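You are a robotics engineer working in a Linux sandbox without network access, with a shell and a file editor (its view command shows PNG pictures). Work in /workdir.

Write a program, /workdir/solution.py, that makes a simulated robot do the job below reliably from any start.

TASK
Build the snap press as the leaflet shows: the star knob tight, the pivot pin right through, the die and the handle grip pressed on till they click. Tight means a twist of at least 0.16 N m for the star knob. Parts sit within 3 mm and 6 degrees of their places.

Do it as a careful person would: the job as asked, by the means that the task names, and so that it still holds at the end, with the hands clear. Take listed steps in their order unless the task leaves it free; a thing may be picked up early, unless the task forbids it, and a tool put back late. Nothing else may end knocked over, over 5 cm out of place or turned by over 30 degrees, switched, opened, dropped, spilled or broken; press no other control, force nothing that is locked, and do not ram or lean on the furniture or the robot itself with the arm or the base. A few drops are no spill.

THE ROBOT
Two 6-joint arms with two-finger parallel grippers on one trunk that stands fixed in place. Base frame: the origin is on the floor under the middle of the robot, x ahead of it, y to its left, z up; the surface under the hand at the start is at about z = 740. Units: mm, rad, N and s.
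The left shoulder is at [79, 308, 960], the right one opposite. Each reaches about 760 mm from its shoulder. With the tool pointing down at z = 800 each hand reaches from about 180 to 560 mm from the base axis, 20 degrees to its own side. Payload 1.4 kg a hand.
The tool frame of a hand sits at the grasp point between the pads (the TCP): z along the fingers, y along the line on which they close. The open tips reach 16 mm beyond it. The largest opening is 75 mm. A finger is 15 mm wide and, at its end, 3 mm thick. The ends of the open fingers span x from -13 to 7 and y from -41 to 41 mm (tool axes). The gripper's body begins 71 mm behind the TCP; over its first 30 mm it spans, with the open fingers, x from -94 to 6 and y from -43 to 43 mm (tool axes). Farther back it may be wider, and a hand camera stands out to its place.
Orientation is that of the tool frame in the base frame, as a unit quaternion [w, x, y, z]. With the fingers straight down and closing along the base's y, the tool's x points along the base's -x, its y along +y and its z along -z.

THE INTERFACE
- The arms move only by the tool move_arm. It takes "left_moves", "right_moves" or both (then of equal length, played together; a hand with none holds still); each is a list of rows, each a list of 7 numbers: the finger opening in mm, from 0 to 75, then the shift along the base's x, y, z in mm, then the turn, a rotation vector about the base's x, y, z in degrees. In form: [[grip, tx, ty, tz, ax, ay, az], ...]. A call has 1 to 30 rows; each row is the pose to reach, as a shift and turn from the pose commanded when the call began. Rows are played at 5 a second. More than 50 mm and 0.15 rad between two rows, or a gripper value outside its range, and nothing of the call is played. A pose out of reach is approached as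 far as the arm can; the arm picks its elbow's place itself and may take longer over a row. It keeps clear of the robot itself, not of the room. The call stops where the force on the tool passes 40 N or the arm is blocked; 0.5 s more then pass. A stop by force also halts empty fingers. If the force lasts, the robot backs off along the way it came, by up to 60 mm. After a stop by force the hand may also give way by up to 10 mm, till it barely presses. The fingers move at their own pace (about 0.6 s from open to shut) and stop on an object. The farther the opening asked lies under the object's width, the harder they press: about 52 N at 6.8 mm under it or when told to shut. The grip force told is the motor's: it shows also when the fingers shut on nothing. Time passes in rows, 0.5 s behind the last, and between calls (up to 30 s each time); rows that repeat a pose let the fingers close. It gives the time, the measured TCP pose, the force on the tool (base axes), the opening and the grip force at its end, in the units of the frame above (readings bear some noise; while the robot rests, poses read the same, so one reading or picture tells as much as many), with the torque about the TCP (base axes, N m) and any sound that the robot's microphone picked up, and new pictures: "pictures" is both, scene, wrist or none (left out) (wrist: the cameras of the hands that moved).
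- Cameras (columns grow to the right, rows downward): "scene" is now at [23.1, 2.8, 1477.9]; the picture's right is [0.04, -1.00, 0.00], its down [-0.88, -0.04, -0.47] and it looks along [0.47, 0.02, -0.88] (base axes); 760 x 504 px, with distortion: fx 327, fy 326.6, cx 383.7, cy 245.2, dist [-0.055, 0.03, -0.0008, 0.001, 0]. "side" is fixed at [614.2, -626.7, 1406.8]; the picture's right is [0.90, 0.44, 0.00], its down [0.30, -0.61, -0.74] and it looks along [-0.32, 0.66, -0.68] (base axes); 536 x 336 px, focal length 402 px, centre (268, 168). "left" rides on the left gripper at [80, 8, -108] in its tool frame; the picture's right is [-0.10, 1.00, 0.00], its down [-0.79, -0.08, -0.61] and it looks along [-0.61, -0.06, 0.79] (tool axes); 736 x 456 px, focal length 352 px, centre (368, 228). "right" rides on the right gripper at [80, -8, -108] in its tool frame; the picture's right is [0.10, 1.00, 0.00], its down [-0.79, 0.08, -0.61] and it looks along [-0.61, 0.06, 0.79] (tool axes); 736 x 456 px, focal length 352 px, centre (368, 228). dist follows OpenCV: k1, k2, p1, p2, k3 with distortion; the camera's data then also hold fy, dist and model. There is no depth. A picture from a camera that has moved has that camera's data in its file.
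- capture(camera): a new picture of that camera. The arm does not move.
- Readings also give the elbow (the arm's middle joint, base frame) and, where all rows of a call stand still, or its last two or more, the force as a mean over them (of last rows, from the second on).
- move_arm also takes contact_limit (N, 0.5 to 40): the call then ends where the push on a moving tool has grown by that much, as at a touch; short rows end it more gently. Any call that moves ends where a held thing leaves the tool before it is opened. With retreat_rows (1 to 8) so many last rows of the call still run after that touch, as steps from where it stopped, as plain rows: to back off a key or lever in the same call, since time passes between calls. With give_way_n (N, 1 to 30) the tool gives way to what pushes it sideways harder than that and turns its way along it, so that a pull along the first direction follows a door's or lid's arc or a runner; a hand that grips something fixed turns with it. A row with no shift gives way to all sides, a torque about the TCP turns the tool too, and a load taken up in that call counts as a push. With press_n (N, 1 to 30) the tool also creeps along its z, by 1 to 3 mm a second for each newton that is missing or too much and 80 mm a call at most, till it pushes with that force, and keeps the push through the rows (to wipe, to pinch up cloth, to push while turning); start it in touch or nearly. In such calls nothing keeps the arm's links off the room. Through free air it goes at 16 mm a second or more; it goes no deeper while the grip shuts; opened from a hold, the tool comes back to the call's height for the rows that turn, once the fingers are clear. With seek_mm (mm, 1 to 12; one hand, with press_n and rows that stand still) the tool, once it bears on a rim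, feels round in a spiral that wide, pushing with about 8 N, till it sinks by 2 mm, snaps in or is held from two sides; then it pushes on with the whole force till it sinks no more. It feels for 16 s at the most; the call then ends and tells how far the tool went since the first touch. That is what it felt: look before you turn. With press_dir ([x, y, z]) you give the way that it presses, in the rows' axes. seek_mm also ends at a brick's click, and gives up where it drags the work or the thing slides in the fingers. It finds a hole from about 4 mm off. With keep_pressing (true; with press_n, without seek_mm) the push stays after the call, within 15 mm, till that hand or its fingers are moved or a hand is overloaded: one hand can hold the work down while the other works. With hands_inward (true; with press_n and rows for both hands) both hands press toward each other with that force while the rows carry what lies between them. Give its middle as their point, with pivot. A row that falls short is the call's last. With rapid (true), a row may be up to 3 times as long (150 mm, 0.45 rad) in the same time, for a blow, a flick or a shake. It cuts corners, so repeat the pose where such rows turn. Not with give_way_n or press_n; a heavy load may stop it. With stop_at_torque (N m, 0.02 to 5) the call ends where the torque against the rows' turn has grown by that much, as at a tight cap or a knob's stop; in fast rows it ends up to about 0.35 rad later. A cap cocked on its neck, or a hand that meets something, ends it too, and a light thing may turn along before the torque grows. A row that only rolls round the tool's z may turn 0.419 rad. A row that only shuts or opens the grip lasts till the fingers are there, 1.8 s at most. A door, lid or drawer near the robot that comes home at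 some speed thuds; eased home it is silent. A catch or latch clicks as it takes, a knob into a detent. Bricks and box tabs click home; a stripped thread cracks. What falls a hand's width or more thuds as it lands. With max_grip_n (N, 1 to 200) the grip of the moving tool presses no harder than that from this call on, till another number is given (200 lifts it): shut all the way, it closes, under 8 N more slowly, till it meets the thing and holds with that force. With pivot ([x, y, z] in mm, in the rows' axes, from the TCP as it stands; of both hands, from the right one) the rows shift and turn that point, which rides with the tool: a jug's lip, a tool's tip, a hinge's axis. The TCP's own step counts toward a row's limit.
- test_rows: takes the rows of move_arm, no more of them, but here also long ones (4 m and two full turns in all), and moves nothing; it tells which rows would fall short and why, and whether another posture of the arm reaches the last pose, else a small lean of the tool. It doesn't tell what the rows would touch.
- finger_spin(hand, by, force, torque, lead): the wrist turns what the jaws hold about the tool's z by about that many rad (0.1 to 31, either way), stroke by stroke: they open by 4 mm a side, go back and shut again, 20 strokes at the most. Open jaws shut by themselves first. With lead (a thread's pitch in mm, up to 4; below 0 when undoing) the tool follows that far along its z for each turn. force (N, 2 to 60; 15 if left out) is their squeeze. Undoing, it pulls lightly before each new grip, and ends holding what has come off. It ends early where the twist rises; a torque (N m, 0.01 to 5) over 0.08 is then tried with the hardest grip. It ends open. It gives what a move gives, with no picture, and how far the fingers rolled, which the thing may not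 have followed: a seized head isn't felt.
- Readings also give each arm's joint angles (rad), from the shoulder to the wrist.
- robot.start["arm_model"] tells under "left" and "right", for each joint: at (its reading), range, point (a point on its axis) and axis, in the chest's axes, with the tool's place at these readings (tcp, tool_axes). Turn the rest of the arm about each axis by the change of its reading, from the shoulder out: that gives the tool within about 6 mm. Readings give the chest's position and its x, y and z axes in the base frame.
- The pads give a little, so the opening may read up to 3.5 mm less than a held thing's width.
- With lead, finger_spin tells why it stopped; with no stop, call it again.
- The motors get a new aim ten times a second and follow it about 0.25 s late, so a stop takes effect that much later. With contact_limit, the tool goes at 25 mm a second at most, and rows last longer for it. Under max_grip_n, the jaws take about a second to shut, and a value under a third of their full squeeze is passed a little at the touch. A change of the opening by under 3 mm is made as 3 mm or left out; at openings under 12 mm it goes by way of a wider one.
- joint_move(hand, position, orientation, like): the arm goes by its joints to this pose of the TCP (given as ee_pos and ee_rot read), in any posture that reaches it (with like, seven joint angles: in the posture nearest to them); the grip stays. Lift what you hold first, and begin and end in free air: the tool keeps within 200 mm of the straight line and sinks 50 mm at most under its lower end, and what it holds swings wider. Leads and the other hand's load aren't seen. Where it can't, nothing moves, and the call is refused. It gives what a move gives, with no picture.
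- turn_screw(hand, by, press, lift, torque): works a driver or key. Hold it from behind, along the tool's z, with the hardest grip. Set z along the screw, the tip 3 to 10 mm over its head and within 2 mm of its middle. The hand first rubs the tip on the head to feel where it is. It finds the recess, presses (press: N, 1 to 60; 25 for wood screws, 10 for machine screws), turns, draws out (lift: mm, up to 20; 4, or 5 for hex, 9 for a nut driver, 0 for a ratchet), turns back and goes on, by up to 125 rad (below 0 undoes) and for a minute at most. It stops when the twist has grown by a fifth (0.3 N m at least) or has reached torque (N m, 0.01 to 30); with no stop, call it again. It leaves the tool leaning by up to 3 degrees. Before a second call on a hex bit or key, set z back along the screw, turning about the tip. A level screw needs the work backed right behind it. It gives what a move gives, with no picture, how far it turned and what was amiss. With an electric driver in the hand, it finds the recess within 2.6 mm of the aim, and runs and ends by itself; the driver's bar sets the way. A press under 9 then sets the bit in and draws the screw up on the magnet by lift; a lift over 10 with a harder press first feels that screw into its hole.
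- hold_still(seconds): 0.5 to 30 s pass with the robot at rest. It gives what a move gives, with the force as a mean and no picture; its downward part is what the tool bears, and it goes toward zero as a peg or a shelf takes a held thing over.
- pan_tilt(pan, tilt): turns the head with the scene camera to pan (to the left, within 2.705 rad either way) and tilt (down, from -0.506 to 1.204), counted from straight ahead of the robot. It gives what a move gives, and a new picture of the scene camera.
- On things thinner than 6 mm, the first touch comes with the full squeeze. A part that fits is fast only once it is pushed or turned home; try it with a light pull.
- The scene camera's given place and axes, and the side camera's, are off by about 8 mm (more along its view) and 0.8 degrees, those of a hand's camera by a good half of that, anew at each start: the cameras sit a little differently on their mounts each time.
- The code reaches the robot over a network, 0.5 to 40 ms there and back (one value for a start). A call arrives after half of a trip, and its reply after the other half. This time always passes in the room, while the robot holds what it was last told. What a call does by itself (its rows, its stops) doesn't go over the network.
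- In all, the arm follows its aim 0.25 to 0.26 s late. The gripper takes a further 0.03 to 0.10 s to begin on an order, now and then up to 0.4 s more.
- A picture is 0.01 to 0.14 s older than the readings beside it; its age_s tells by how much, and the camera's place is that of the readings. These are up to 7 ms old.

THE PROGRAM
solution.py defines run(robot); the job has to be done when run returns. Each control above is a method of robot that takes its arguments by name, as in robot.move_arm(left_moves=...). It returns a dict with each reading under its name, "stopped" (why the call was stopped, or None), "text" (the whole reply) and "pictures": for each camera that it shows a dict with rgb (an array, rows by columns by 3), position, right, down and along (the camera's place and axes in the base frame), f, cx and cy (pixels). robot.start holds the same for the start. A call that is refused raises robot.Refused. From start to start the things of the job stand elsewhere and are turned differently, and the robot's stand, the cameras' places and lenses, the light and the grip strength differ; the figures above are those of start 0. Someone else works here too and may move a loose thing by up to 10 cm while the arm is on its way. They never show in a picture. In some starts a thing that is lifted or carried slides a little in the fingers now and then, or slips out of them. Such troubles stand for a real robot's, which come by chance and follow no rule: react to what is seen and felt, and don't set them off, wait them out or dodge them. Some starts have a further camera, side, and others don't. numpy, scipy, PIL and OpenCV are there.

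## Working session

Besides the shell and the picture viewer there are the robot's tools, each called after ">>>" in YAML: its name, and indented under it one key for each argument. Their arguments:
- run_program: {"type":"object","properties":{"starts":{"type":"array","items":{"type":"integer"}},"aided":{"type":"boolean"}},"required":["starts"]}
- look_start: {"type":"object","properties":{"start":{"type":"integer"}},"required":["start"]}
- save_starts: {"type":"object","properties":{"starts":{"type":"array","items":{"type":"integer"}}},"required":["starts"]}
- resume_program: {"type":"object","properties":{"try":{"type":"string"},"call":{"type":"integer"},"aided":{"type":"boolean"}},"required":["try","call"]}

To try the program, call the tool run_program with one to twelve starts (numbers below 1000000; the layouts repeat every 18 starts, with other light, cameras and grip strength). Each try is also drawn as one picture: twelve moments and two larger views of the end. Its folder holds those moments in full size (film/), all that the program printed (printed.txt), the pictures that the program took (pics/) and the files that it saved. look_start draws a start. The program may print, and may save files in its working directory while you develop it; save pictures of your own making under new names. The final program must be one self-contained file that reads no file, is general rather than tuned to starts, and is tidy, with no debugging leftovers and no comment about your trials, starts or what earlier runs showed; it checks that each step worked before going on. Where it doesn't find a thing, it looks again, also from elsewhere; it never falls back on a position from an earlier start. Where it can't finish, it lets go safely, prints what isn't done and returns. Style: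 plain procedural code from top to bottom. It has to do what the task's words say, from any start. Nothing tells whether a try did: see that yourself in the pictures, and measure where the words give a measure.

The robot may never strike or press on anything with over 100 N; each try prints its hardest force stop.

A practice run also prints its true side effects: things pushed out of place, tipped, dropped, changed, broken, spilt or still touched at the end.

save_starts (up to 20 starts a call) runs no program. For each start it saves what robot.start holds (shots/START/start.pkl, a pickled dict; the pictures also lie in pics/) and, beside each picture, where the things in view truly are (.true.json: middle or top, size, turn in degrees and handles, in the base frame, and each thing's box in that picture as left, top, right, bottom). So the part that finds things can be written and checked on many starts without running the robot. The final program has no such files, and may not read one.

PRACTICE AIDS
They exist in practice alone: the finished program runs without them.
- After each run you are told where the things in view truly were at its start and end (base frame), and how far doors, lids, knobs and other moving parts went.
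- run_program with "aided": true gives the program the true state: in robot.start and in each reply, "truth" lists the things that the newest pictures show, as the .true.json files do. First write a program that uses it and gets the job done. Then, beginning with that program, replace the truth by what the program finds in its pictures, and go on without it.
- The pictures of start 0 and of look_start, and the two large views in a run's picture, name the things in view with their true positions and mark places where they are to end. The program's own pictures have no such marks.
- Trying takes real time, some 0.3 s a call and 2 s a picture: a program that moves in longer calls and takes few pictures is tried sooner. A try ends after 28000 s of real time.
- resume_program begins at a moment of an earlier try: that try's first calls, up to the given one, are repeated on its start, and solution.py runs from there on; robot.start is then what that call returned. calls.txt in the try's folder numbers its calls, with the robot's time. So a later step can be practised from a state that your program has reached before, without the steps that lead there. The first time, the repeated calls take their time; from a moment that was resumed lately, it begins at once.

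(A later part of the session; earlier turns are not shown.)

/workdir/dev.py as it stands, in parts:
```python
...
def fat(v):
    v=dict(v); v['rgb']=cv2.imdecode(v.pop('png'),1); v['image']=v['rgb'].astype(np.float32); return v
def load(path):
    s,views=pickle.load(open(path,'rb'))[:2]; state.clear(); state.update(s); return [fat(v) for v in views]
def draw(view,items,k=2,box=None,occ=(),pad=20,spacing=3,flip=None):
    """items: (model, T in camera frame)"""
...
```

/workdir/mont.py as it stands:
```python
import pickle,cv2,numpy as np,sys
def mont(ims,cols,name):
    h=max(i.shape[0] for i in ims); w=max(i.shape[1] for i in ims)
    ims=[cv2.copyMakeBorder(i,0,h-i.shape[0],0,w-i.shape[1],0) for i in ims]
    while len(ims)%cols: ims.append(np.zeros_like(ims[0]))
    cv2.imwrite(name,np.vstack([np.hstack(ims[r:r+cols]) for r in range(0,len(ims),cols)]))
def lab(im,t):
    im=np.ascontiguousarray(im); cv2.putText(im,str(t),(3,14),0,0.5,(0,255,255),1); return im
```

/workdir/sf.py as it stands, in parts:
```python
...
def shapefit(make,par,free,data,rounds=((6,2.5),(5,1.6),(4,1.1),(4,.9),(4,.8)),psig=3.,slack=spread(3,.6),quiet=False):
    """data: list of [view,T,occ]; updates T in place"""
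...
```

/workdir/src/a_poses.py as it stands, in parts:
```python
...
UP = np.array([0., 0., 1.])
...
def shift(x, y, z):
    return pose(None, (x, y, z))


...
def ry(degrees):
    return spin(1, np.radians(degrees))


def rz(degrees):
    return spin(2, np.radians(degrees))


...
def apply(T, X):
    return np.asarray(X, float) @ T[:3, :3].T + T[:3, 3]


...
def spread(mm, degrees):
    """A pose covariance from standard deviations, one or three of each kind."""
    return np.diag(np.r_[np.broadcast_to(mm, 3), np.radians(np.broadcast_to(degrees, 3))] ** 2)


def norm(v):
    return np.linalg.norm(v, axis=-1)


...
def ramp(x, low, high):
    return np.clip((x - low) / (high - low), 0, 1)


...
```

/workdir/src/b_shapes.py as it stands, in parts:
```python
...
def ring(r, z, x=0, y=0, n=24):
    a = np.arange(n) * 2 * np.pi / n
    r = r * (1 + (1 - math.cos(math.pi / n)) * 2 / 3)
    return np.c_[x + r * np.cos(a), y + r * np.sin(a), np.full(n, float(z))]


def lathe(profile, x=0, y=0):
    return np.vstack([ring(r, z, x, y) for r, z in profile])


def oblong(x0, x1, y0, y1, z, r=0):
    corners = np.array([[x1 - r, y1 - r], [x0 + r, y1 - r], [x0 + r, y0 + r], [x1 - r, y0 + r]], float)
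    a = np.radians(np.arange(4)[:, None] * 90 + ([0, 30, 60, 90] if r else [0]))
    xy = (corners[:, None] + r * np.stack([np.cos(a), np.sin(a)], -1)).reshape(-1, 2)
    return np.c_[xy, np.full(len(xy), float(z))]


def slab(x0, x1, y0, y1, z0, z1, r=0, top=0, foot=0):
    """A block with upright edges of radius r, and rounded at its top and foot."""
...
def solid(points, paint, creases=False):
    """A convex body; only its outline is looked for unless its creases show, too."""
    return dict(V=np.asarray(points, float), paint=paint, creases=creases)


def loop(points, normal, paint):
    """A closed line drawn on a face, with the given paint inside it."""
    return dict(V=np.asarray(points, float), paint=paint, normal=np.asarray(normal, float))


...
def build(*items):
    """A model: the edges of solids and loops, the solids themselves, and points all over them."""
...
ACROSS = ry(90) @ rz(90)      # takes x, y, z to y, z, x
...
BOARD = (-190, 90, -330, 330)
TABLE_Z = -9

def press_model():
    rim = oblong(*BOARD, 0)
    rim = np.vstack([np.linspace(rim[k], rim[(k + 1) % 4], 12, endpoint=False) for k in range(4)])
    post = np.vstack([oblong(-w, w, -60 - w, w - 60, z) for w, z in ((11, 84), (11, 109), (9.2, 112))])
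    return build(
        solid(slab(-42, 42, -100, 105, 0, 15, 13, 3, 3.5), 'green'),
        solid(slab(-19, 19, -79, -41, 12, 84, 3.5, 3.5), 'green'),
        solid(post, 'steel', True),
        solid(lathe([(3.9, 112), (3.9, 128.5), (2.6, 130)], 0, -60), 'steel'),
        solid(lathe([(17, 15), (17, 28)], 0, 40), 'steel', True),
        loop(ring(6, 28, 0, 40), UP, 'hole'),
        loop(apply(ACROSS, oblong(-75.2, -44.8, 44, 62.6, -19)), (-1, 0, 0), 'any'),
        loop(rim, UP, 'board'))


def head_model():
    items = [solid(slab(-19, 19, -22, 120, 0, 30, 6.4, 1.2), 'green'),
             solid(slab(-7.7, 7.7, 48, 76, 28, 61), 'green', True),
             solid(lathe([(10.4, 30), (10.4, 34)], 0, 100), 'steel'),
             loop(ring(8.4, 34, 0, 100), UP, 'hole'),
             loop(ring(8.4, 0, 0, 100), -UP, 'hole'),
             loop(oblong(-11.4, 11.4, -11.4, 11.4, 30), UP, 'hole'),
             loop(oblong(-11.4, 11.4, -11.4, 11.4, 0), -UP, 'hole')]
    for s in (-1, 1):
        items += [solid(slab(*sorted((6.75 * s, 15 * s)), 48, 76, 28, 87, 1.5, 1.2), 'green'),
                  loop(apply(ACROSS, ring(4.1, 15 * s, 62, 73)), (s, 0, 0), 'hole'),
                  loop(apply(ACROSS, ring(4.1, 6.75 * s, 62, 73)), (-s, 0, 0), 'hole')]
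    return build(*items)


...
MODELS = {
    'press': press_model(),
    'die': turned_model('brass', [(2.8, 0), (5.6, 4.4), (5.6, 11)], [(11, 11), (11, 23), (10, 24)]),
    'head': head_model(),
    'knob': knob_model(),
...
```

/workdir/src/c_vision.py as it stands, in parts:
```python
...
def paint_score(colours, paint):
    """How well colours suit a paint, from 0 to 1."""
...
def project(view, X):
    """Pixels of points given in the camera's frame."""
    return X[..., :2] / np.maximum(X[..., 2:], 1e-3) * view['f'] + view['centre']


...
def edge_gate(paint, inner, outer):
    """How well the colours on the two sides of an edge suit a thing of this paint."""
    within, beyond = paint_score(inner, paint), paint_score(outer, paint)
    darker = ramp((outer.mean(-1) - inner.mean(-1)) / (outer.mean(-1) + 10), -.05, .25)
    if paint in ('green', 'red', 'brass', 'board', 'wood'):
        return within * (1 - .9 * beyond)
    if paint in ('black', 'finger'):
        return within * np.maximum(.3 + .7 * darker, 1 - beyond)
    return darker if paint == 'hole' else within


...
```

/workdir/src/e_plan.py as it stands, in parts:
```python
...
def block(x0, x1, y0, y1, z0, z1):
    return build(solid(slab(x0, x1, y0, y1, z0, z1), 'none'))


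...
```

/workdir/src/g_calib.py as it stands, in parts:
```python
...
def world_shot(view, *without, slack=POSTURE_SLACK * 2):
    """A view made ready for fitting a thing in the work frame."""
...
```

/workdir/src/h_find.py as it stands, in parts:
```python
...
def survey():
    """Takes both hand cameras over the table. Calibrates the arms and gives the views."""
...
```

View /workdir/v/a.png

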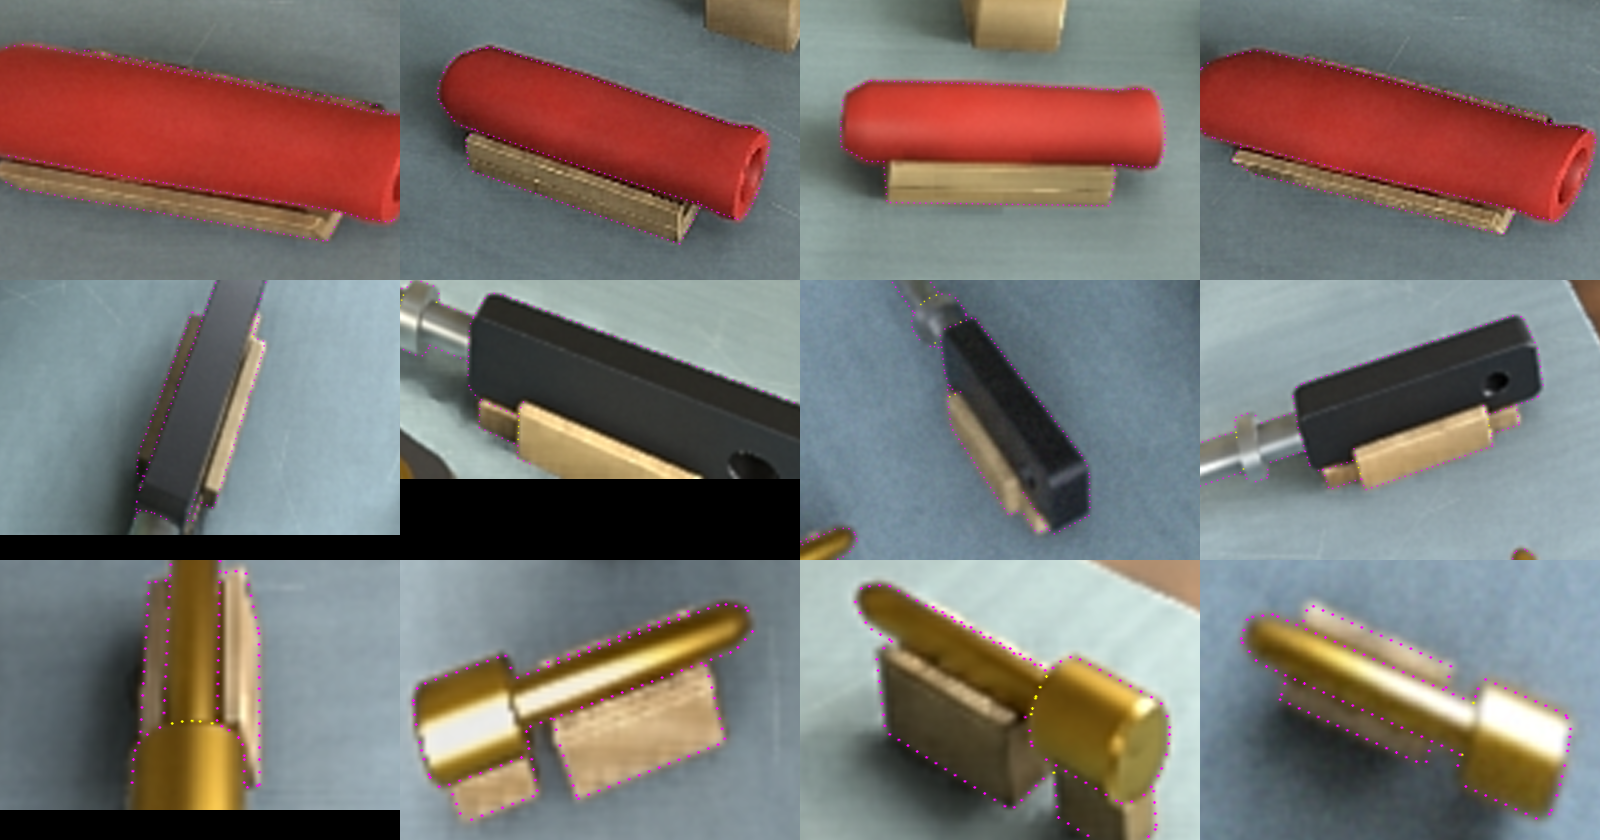

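```bash
cd /workdir && python3 - <<'E'
import re
s=open('src/b_shapes.py').read()
a=s.index('def press_model():'); b=s.index('def head_model():')
s=s[:a]+'''def press_model():
    """The base of the press, with the board that it stands on and the board's holders and cradles."""
    rim = oblong(*BOARD, 0)
    rim = np.vstack([np.linspace(rim[k], rim[(k + 1) % 4], 12, endpoint=False) for k in range(4)])
    post = np.vstack([oblong(-w, w, -60 - w, w - 60, z) for w, z in ((11, 85), (11, 110), (9.15, 113.2))])
    blocks = [(13.4, 46.6, 183.4, 216.6, 0, 30), (-144.6, -115.4, 255.4, 284.6, 0, 16), (-64.6, -35.4, 185, 255, 0, 12),
              (-65.5, -44.5, -285, -245, 0, 14), (-61.5, -48.5, -295, -235, 0, 8),
              (-141.8, -118.2, -287.3, -272.7, 0, 16), (-158.5, -147.5, -284, -276, 0, 10.5)]
    return build(
        solid(slab(-42, 42, -100, 105, 0, 16.2, 13.7, 3.8, 3.2), 'green'),
        solid(slab(-19, 19, -79, -41, 12, 85, 3.8, 3.6), 'green'),
        solid(post, 'steel', True),
        solid(lathe([(3.9, 113.2), (3.9, 128.5), (2.6, 130)], 0, -60), 'steel'),
        solid(lathe([(17, 16.2), (17, 29.3)], 0, 40), 'steel', True),
        loop(ring(5.9, 29.3, 0, 40), UP, 'hole'),
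        loop(apply(ACROSS, oblong(-75.2, -44.8, 45.3, 64, -19)), (-1, 0, 0), 'any'),
        loop(rim, UP, 'board'),
        *[solid(slab(*size), 'wood') for size in blocks],
        loop(oblong(21.2, 38.8, 191.2, 208.8, 30), UP, 'hole'),
        loop(oblong(-136.8, -123.2, 263.2, 276.8, 16), UP, 'hole'))


'''+s[b:]
open('src/b_shapes.py','w').write(s)
E
grep -l leaflet shots/*/pics/*.true.json; python3 - <<'E'
import json,glob
for f in glob.glob('/workdir/shots/*/pics/*.true.json'):
    for t in json.load(open(f))['things']:
        if 'leaflet' in t['name']: print(f,t)
E
cat > f_leaf.py <<'E'
from sf import *
P=dict(w=210,h=297,lean=25,x=200,y=100,yaw=0,z=-9)
def make(p):
    T=shift(p['x'],p['y'],p['z'])@rz(p['yaw'])@ry(p['lean'])
    return [solid(apply(T,slab(0,3,-p['w'],p['w'],0,p['h'])),'paper')]
import sys
views=load(f'runs/011_start30/survey.pkl')
P.update(x=175,y=60,yaw=8)
data=[]
for v in views:
    s=world_shot(v); data.append([v,s['look'],s['others']])
P=shapefit(make,P,['x','y','yaw','lean','h'],data,((60,30),(40,20),(30,12),(20,8),(10,4)),40,spread(.7,.15))
P=shapefit(make,P,['x','y','yaw','lean','h','w'],data,((10,4),(6,2.5),(5,1.6),(4,1.1),(4,.9)),10,spread(.7,.15))
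m=build(*make(P))
mont([draw(d[0],[(m,d[1])],.8,None,d[2],spacing=5) for d in [data[k] for k in (0,1,2,3,7,11)]],3,'v/a.png')
E
python3 f_leaf.py
```

```text
shots/11/pics/000_left.true.json
shots/11/pics/000_right.true.json
shots/11/pics/000_scene.true.json
shots/11/pics/000_side.true.json
shots/14/pics/000_left.true.json
shots/14/pics/000_right.true.json
shots/14/pics/000_scene.true.json
shots/14/pics/000_side.true.json
/workdir/shots/11/pics/000_side.true.json {'name': 'snap press leaflet', 'centre': [695.0, 90.0, 873.0], 'size': [420.0, 193.0, 265.0], 'yaw': -78.0, 'tilt': 0, 'foot_top_z': [740.0, 1005.0], 'box': [12, 44, 203, 232]}
/workdir/shots/11/pics/000_scene.true.json {'name': 'snap press leaflet', 'centre': [695.0, 90.0, 873.0], 'size': [420.0, 193.0, 265.0], 'yaw': -78.0, 'tilt': 0, 'foot_top_z': [740.0, 1005.0], 'box': [169, -18, 415, 182]}
/workdir/shots/11/pics/000_right.true.json {'name': 'snap press leaflet', 'centre': [695.0, 90.0, 873.0], 'size': [420.0, 193.0, 265.0], 'yaw': -78.0, 'tilt': 0, 'foot_top_z': [740.0, 1005.0], 'box': [439, 268, 736, 456]}
/workdir/shots/11/pics/000_left.true.json {'name': 'snap press leaflet', 'centre': [695.0, 90.0, 873.0], 'size': [420.0, 193.0, 265.0], 'yaw': -78.0, 'tilt': 0, 'foot_top_z': [740.0, 1005.0], 'box': [287, 268, 645, 456]}
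/workdir/shots/14/pics/000_side.true.json {'name': 'snap press leaflet', 'centre': [712.0, -44.0, 873.0], 'size': [420.0, 193.0, 265.0], 'yaw': -105.0, 'tilt': 0, 'foot_top_z': [740.0, 1005.0], 'box': [0, 57, 156, 260]}
/workdir/shots/14/pics/000_scene.true.json {'name': 'snap press leaflet', 'centre': [712.0, -44.0, 873.0], 'size': [420.0, 193.0, 265.0], 'yaw': -105.0, 'tilt': 0, 'foot_top_z': [740.0, 1005.0], 'box': [420, -4, 651, 199]}
/workdir/shots/14/pics/000_right.true.json {'name': 'snap press leaflet', 'centre': [712.0, -44.0, 873.0], 'size': [420.0, 193.0, 265.0], 'yaw': -105.0, 'tilt': 0, 'foot_top_z': [740.0, 1005.0], 'box': [313, 252, 612, 456]}
/workdir/shots/14/pics/000_left.true.json {'name': 'snap press leaflet', 'centre': [712.0, -44.0, 873.0], 'size': [420.0, 193.0, 265.0], 'yaw': -105.0, 'tilt': 0, 'foot_top_z': [740.0, 1005.0], 'box': [132, 324, 460, 456]}
x=176.06(0.3) y=57.03(0.3) yaw=8.76 lean=33.24 h=286.54(0.2)
score 0.65 0.55
x=174.94(0.4) y=57.27(0.3) yaw=8.61 lean=30.30 h=280.27(0.3) w=210.32(0.2)
score 0.64 0.43
```

View /workdir/v/a.png

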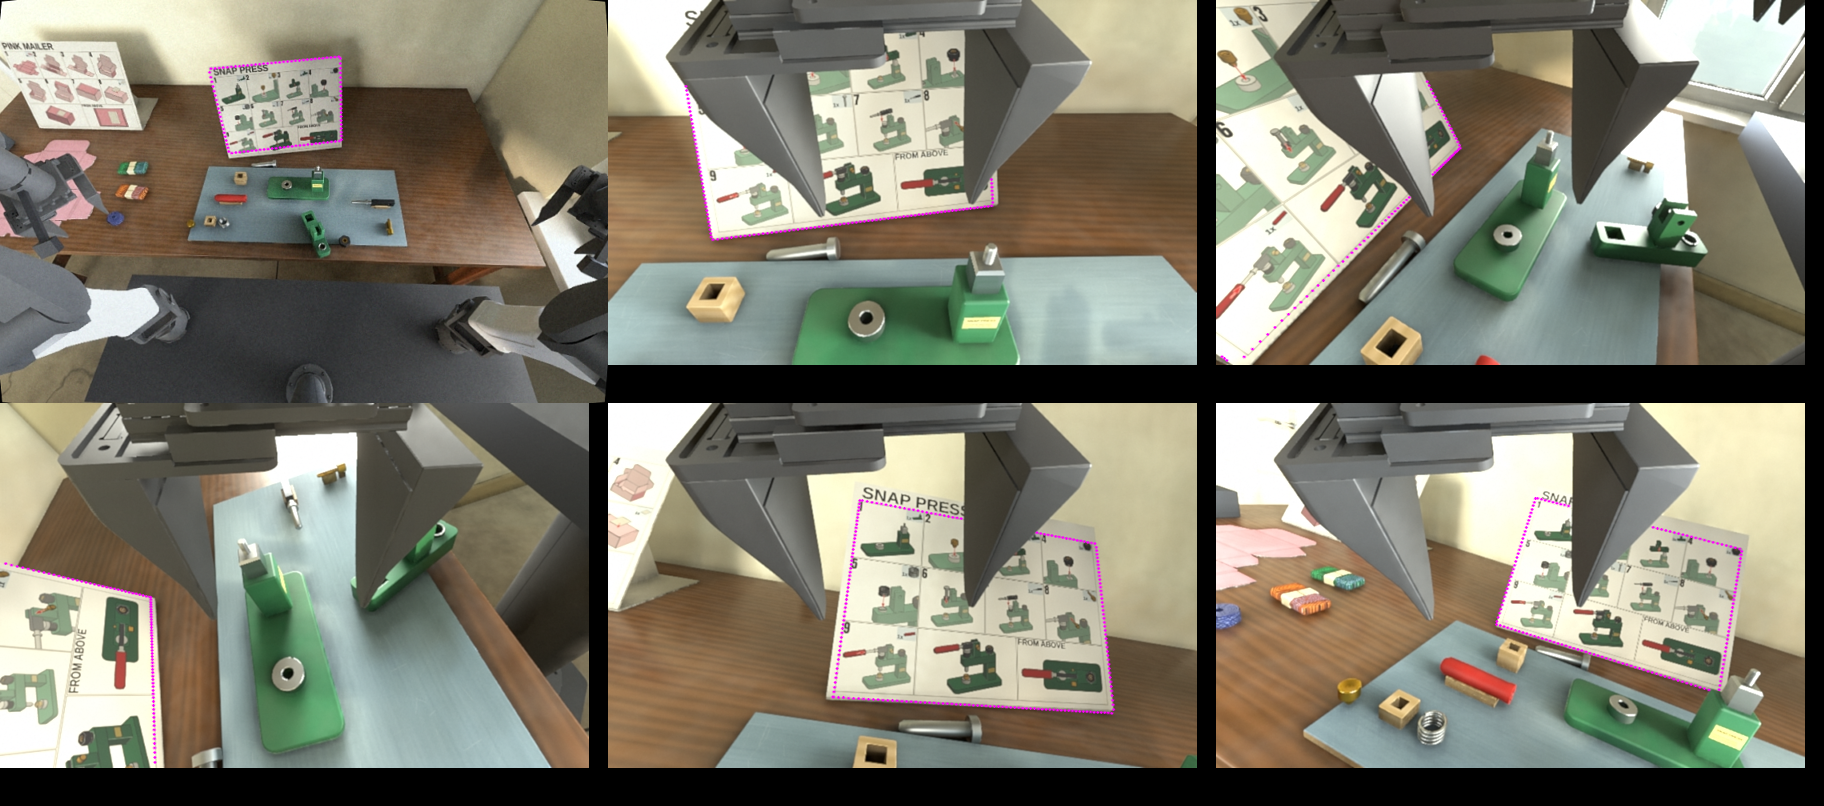

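```bash
cd /workdir && python3 - <<'E'
s=open('src/c_vision.py').read()
s=s.replace("if paint in ('green', 'red', 'brass', 'board', 'wood'):","if paint in ('green', 'red', 'brass', 'board', 'wood', 'paper'):")
open('src/c_vision.py','w').write(s)
E
sed -i 's/P.update(x=175,y=60,yaw=8)/P.update(x=168,y=57,yaw=8.6,lean=28,h=300)/; s/((60,30),(40,20),(30,12),(20,8),(10,4))/((20,8),(10,4))/' f_leaf.py; python3 f_leaf.py
```

```text
x=162.61(0.3) y=57.54(0.3) yaw=8.63 lean=31.60 h=294.94(0.4)
score 0.47 0.27
x=162.49(0.4) y=58.32(0.3) yaw=8.68 lean=29.96 h=288.15(0.5) w=210.46(0.2)
score 0.46 0.21
```

View /workdir/v/a.png

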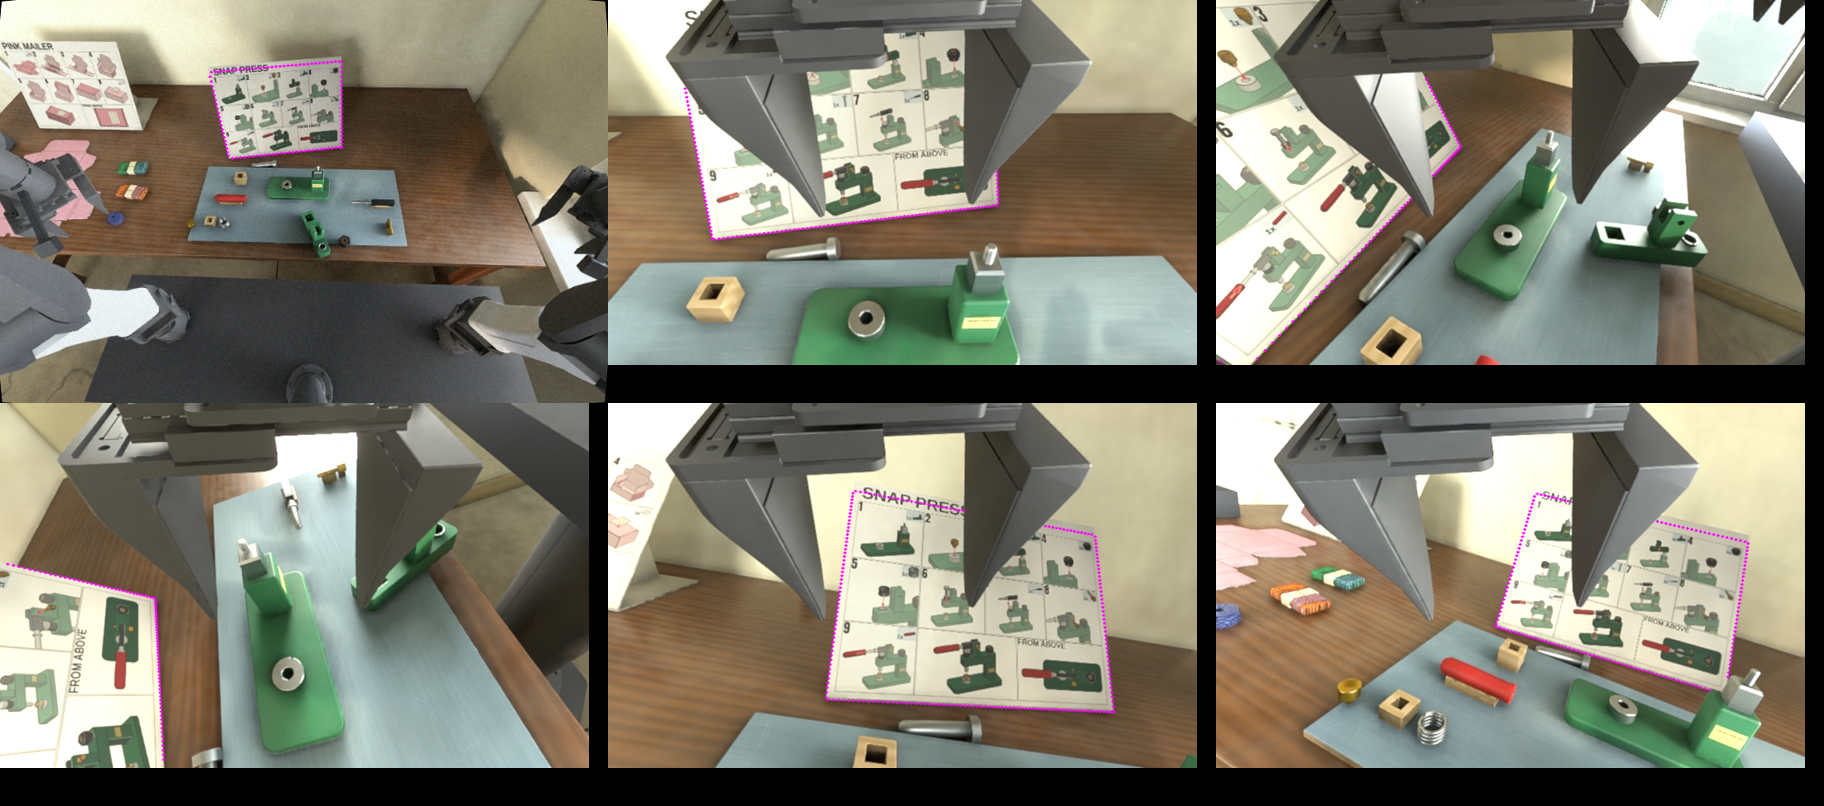

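```bash
cd /workdir && python3 - <<'E'
s=open('src/b_shapes.py').read()
s=s.replace("""    'press': press_model(),
""","""    'press': press_model(),
    'leaflet': build(solid(slab(0, 3, -210, 210, 0, 304), 'paper')),
""")
open('src/b_shapes.py','w').write(s)
E
cat > src/i_parts.py <<'E'


# ------------------------------------------------------------------ finding the parts

def cue_map(view, paint):
    """How much each pixel looks like a small thing of this paint that stands out from the ground."""
    if 'contrast' not in view:
        size = view['rgb'].shape[1::-1]
        ground = cv2.medianBlur(cv2.resize(view['rgb'], None, fx=1 / 3, fy=1 / 3, interpolation=cv2.INTER_AREA), 25)
        ground = cv2.resize(ground, size).astype(np.float32)
        change = cv2.GaussianBlur(view['image'], (0, 0), .8) - ground
        grey = change.mean(2)
        contrast = np.sqrt(grey ** 2 + 6 * np.mean((change - grey[..., None]) ** 2, 2)) / (ground.mean(2) + 20)
        contrast = cv2.morphologyEx(contrast, cv2.MORPH_CLOSE, np.ones((5, 5), np.uint8))
        view['contrast'] = ramp(contrast, .08, .3), ramp(grey / (ground.mean(2) + 20), .35, -.15)
    contrast, dark = view['contrast']
    colour = paint_score(cv2.GaussianBlur(view['image'], (0, 0), .8), paint)
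    colour = cv2.morphologyEx(colour, cv2.MORPH_CLOSE, np.ones((5, 5), np.uint8))
    if paint in ('green', 'red'):
        return colour
    return colour * contrast * (dark if paint == 'black' else 1)
E
cat > t10.py <<'E'
from dev import *
ims=[]
for r,k in (('011_start30',11),('011_start26',17),('011_start34',9),('011_start21',14),('010_start19',5)):
    v=load(f'runs/{r}/survey.pkl')[k]
    f=lambda a:np.ascontiguousarray(cv2.resize(a,None,fx=.6,fy=.6,interpolation=cv2.INTER_AREA)[::-1,::-1][90:])
    ims.append(f(v['rgb'][:,:,::-1]))
    ims.append(f((np.dstack([cue_map(v,'brass'),cue_map(v,'green'),cue_map(v,'red')])*255).astype(np.uint8)))
    for p in ('black','steel'): ims.append(f((np.dstack([cue_map(v,p)]*3)*255).astype(np.uint8)))
mont(ims,4,'v/a.png')
E
python3 t10.py
```

```text
(no output)
```

View /workdir/v/a.png

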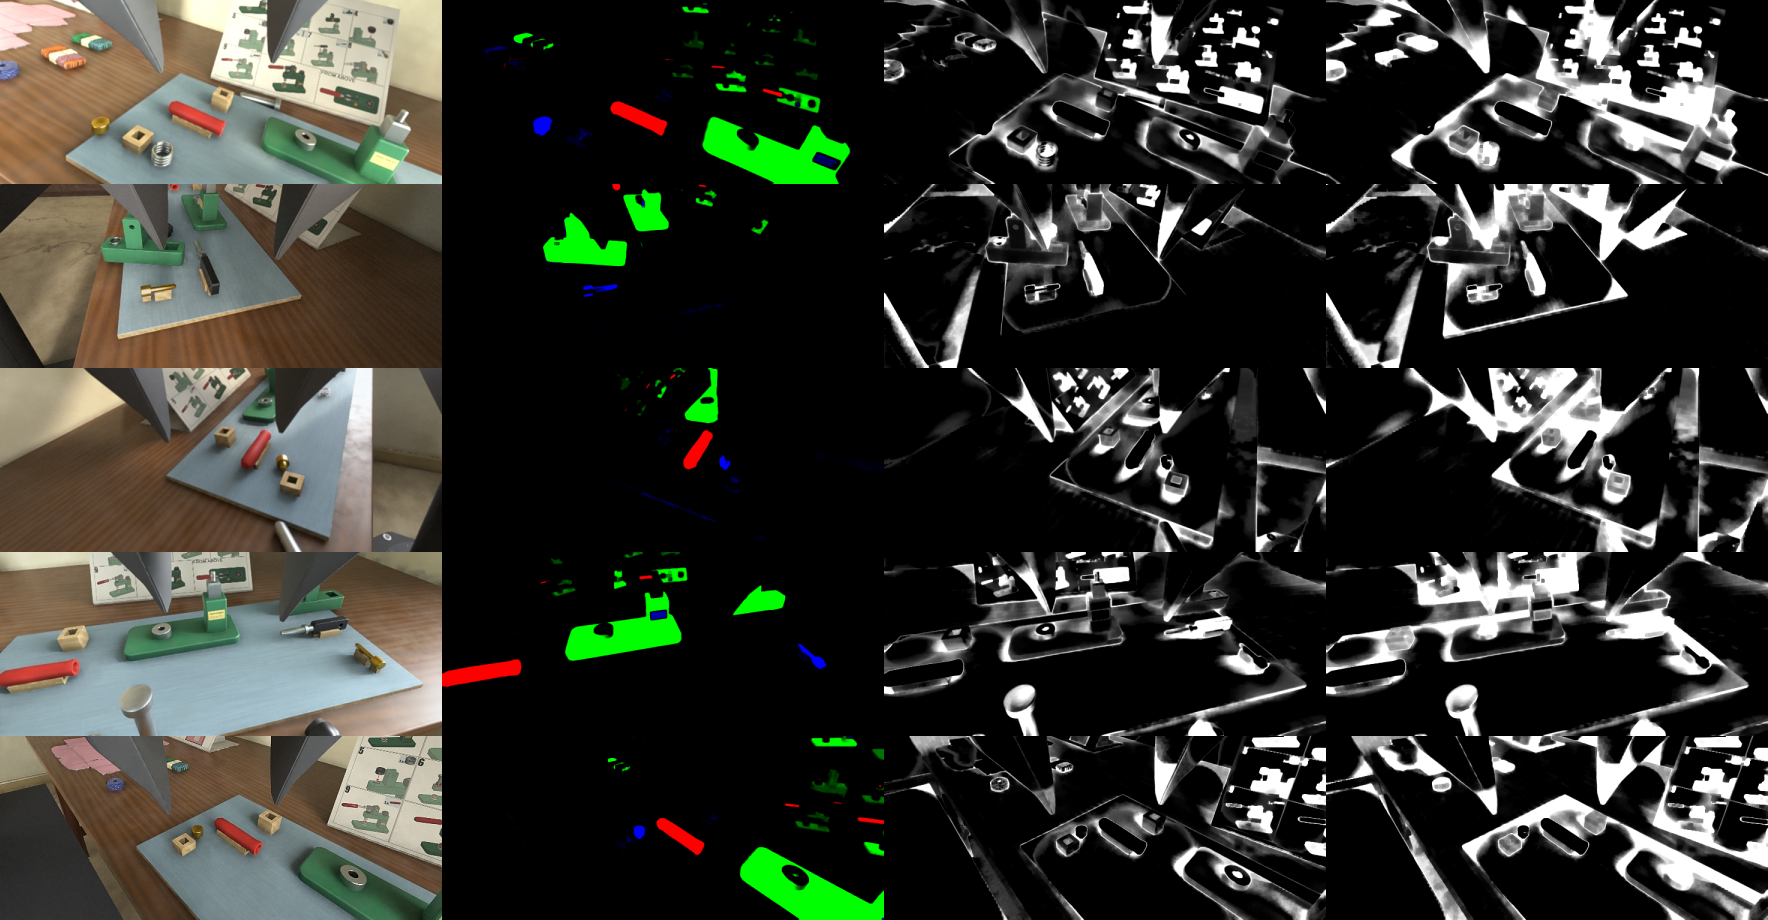

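```bash
cd /workdir && cat > src/i_parts.py <<'E'


# ------------------------------------------------------------------ finding the parts

def cover(view, items, grow=0):
    """The pixels that models cover; their poses are given in the camera's frame."""
    mask = np.zeros(view['rgb'].shape[:2], np.uint8)
    for model, T in items:
        for solid_ in model['solids']:
            X = apply(T, solid_['V'])
            front, back = X[X[:, 2] > 20], X[X[:, 2] <= 20]
            if len(front):
                t = (20 - back[:, None, 2:]) / (front[:, 2:] - back[:, None, 2:])
                X = np.vstack([front, (back[:, None] * (1 - t) + front * t).reshape(-1, 3)])
                cv2.fillConvexPoly(mask, cv2.convexHull((project(view, X) * 4).astype(np.int32)), 1, shift=2)
    return cv2.dilate(mask, np.ones((2 * grow + 1,) * 2, np.uint8)) > 0


def other_arm_in(picture):
    """The pixels that the other arm covers."""
    view = picture['view']
    mask = np.zeros(view['rgb'].shape[:2], np.uint8)
    for centres, radii in view['arms']:
        X = apply(picture['look'], centres[0])
        for point, radius in zip(X[X[:, 2] > 50], radii[X[:, 2] > 50]):
            size = (radius + 4) * view['f'] * norm(point) / point[2] ** 2
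            cv2.circle(mask, project(view, point).astype(int).tolist(), int(size), 1, -1)
    return mask > 0


def contrast_map(picture):
    """How each pixel differs from the board or table round it: at all, and in brightness."""
    view, look = picture['view'], picture['look']
    if 'contrast' not in view:
        image = cv2.GaussianBlur(view['image'], (0, 0), .8) + 8
        known = cover(view, picture['others'], 2)
        top, rim = [cover(view, [(block(*BOARD, z, 0), look)]) for z in (-.1, TABLE_Z)]
        grey, colour = np.full(known.shape, 9, np.float32), np.full(known.shape, 9, np.float32)
        for ground in (top, ~rim):
            # Black and white squares in place of what is not ground leave the median as it is.
            checks = (np.indices(known[1::3, 1::3].shape).sum(0) % 2 * 255).astype(np.uint8)
            small = np.where((ground & ~known)[1::3, 1::3, None], np.minimum(image[1::3, 1::3], 255), checks[..., None])
            usual = cv2.resize(cv2.medianBlur(small.astype(np.uint8), 33), known.shape[::-1]).astype(np.float32)
            change = np.log(np.minimum(image, 255) / np.maximum(usual, 8))
            level = change.mean(2)
            tint = np.sqrt(np.mean((change - level[..., None]) ** 2, 2))
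            near = cv2.dilate(ground.astype(np.uint8), np.ones((5, 5), np.uint8)).astype(bool) | (rim & ~top)
            better = near & (np.hypot(level, 5 * tint) < np.hypot(grey, 5 * colour))
            grey[better], colour[better] = level[better], tint[better]
        view['contrast'] = ramp(np.hypot(grey, 5 * colour), .15, .45), ramp(grey, .1, -.4)
    return view['contrast']


def cue_map(picture, paint):
    """How much each pixel looks like a part of this paint."""
    view = picture['view']
    if ('cue', paint) not in view:
        cue = paint_score(cv2.GaussianBlur(view['image'], (0, 0), .8), paint)
        if paint not in ('green', 'red'):
            contrast, dark = contrast_map(picture)
            cue = cue * contrast * (.4 + .6 * dark if paint == 'black' else 1)
        view['cue', paint] = (cv2.morphologyEx(cue, cv2.MORPH_CLOSE, np.ones((5, 5), np.uint8)) * 255).astype(np.uint8)
    return view['cue', paint]
E
python3 - <<'E'
s=open('/workdir/dev.py').read()
s=s.replace("v['image']=v['rgb'].astype(np.float32); return v","v['image']=v['rgb'].astype(np.float32); v.setdefault('arms',[v['other']] if 'other' in v else []); return v")
open('/workdir/dev.py','w').write(s)
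E
cat > t10.py <<'E'
from dev import *
ims=[]
for r,k in (('011_start30',11),('011_start26',17),('011_start34',9),('011_start21',14),('010_start19',5)):
    v=load(f'runs/{r}/survey.pkl')[k]; p=world_shot(v); t=time.time()
    f=lambda a:np.ascontiguousarray(cv2.resize(a,None,fx=.6,fy=.6,interpolation=cv2.INTER_AREA)[::-1,::-1][90:])
    ims.append(f(v['rgb'][:,:,::-1]))
    ims.append(f((np.dstack([cue_map(p,'brass'),cue_map(p,'green'),cue_map(p,'red')]))))
    h=cover(v,p['others'],2)|other_arm_in(p)
    for q in ('black','steel'): ims.append(f(np.where(h[...,None],np.uint8([80,0,0]),np.dstack([cue_map(p,q)]*3))))
    print(time.time()-t)
mont(ims,4,'v/a.png')
E
python3 t10.py
```

```text
0.06810402870178223
0.06361865997314453
0.06284022331237793
0.06281352043151855
0.0638129711151123
```

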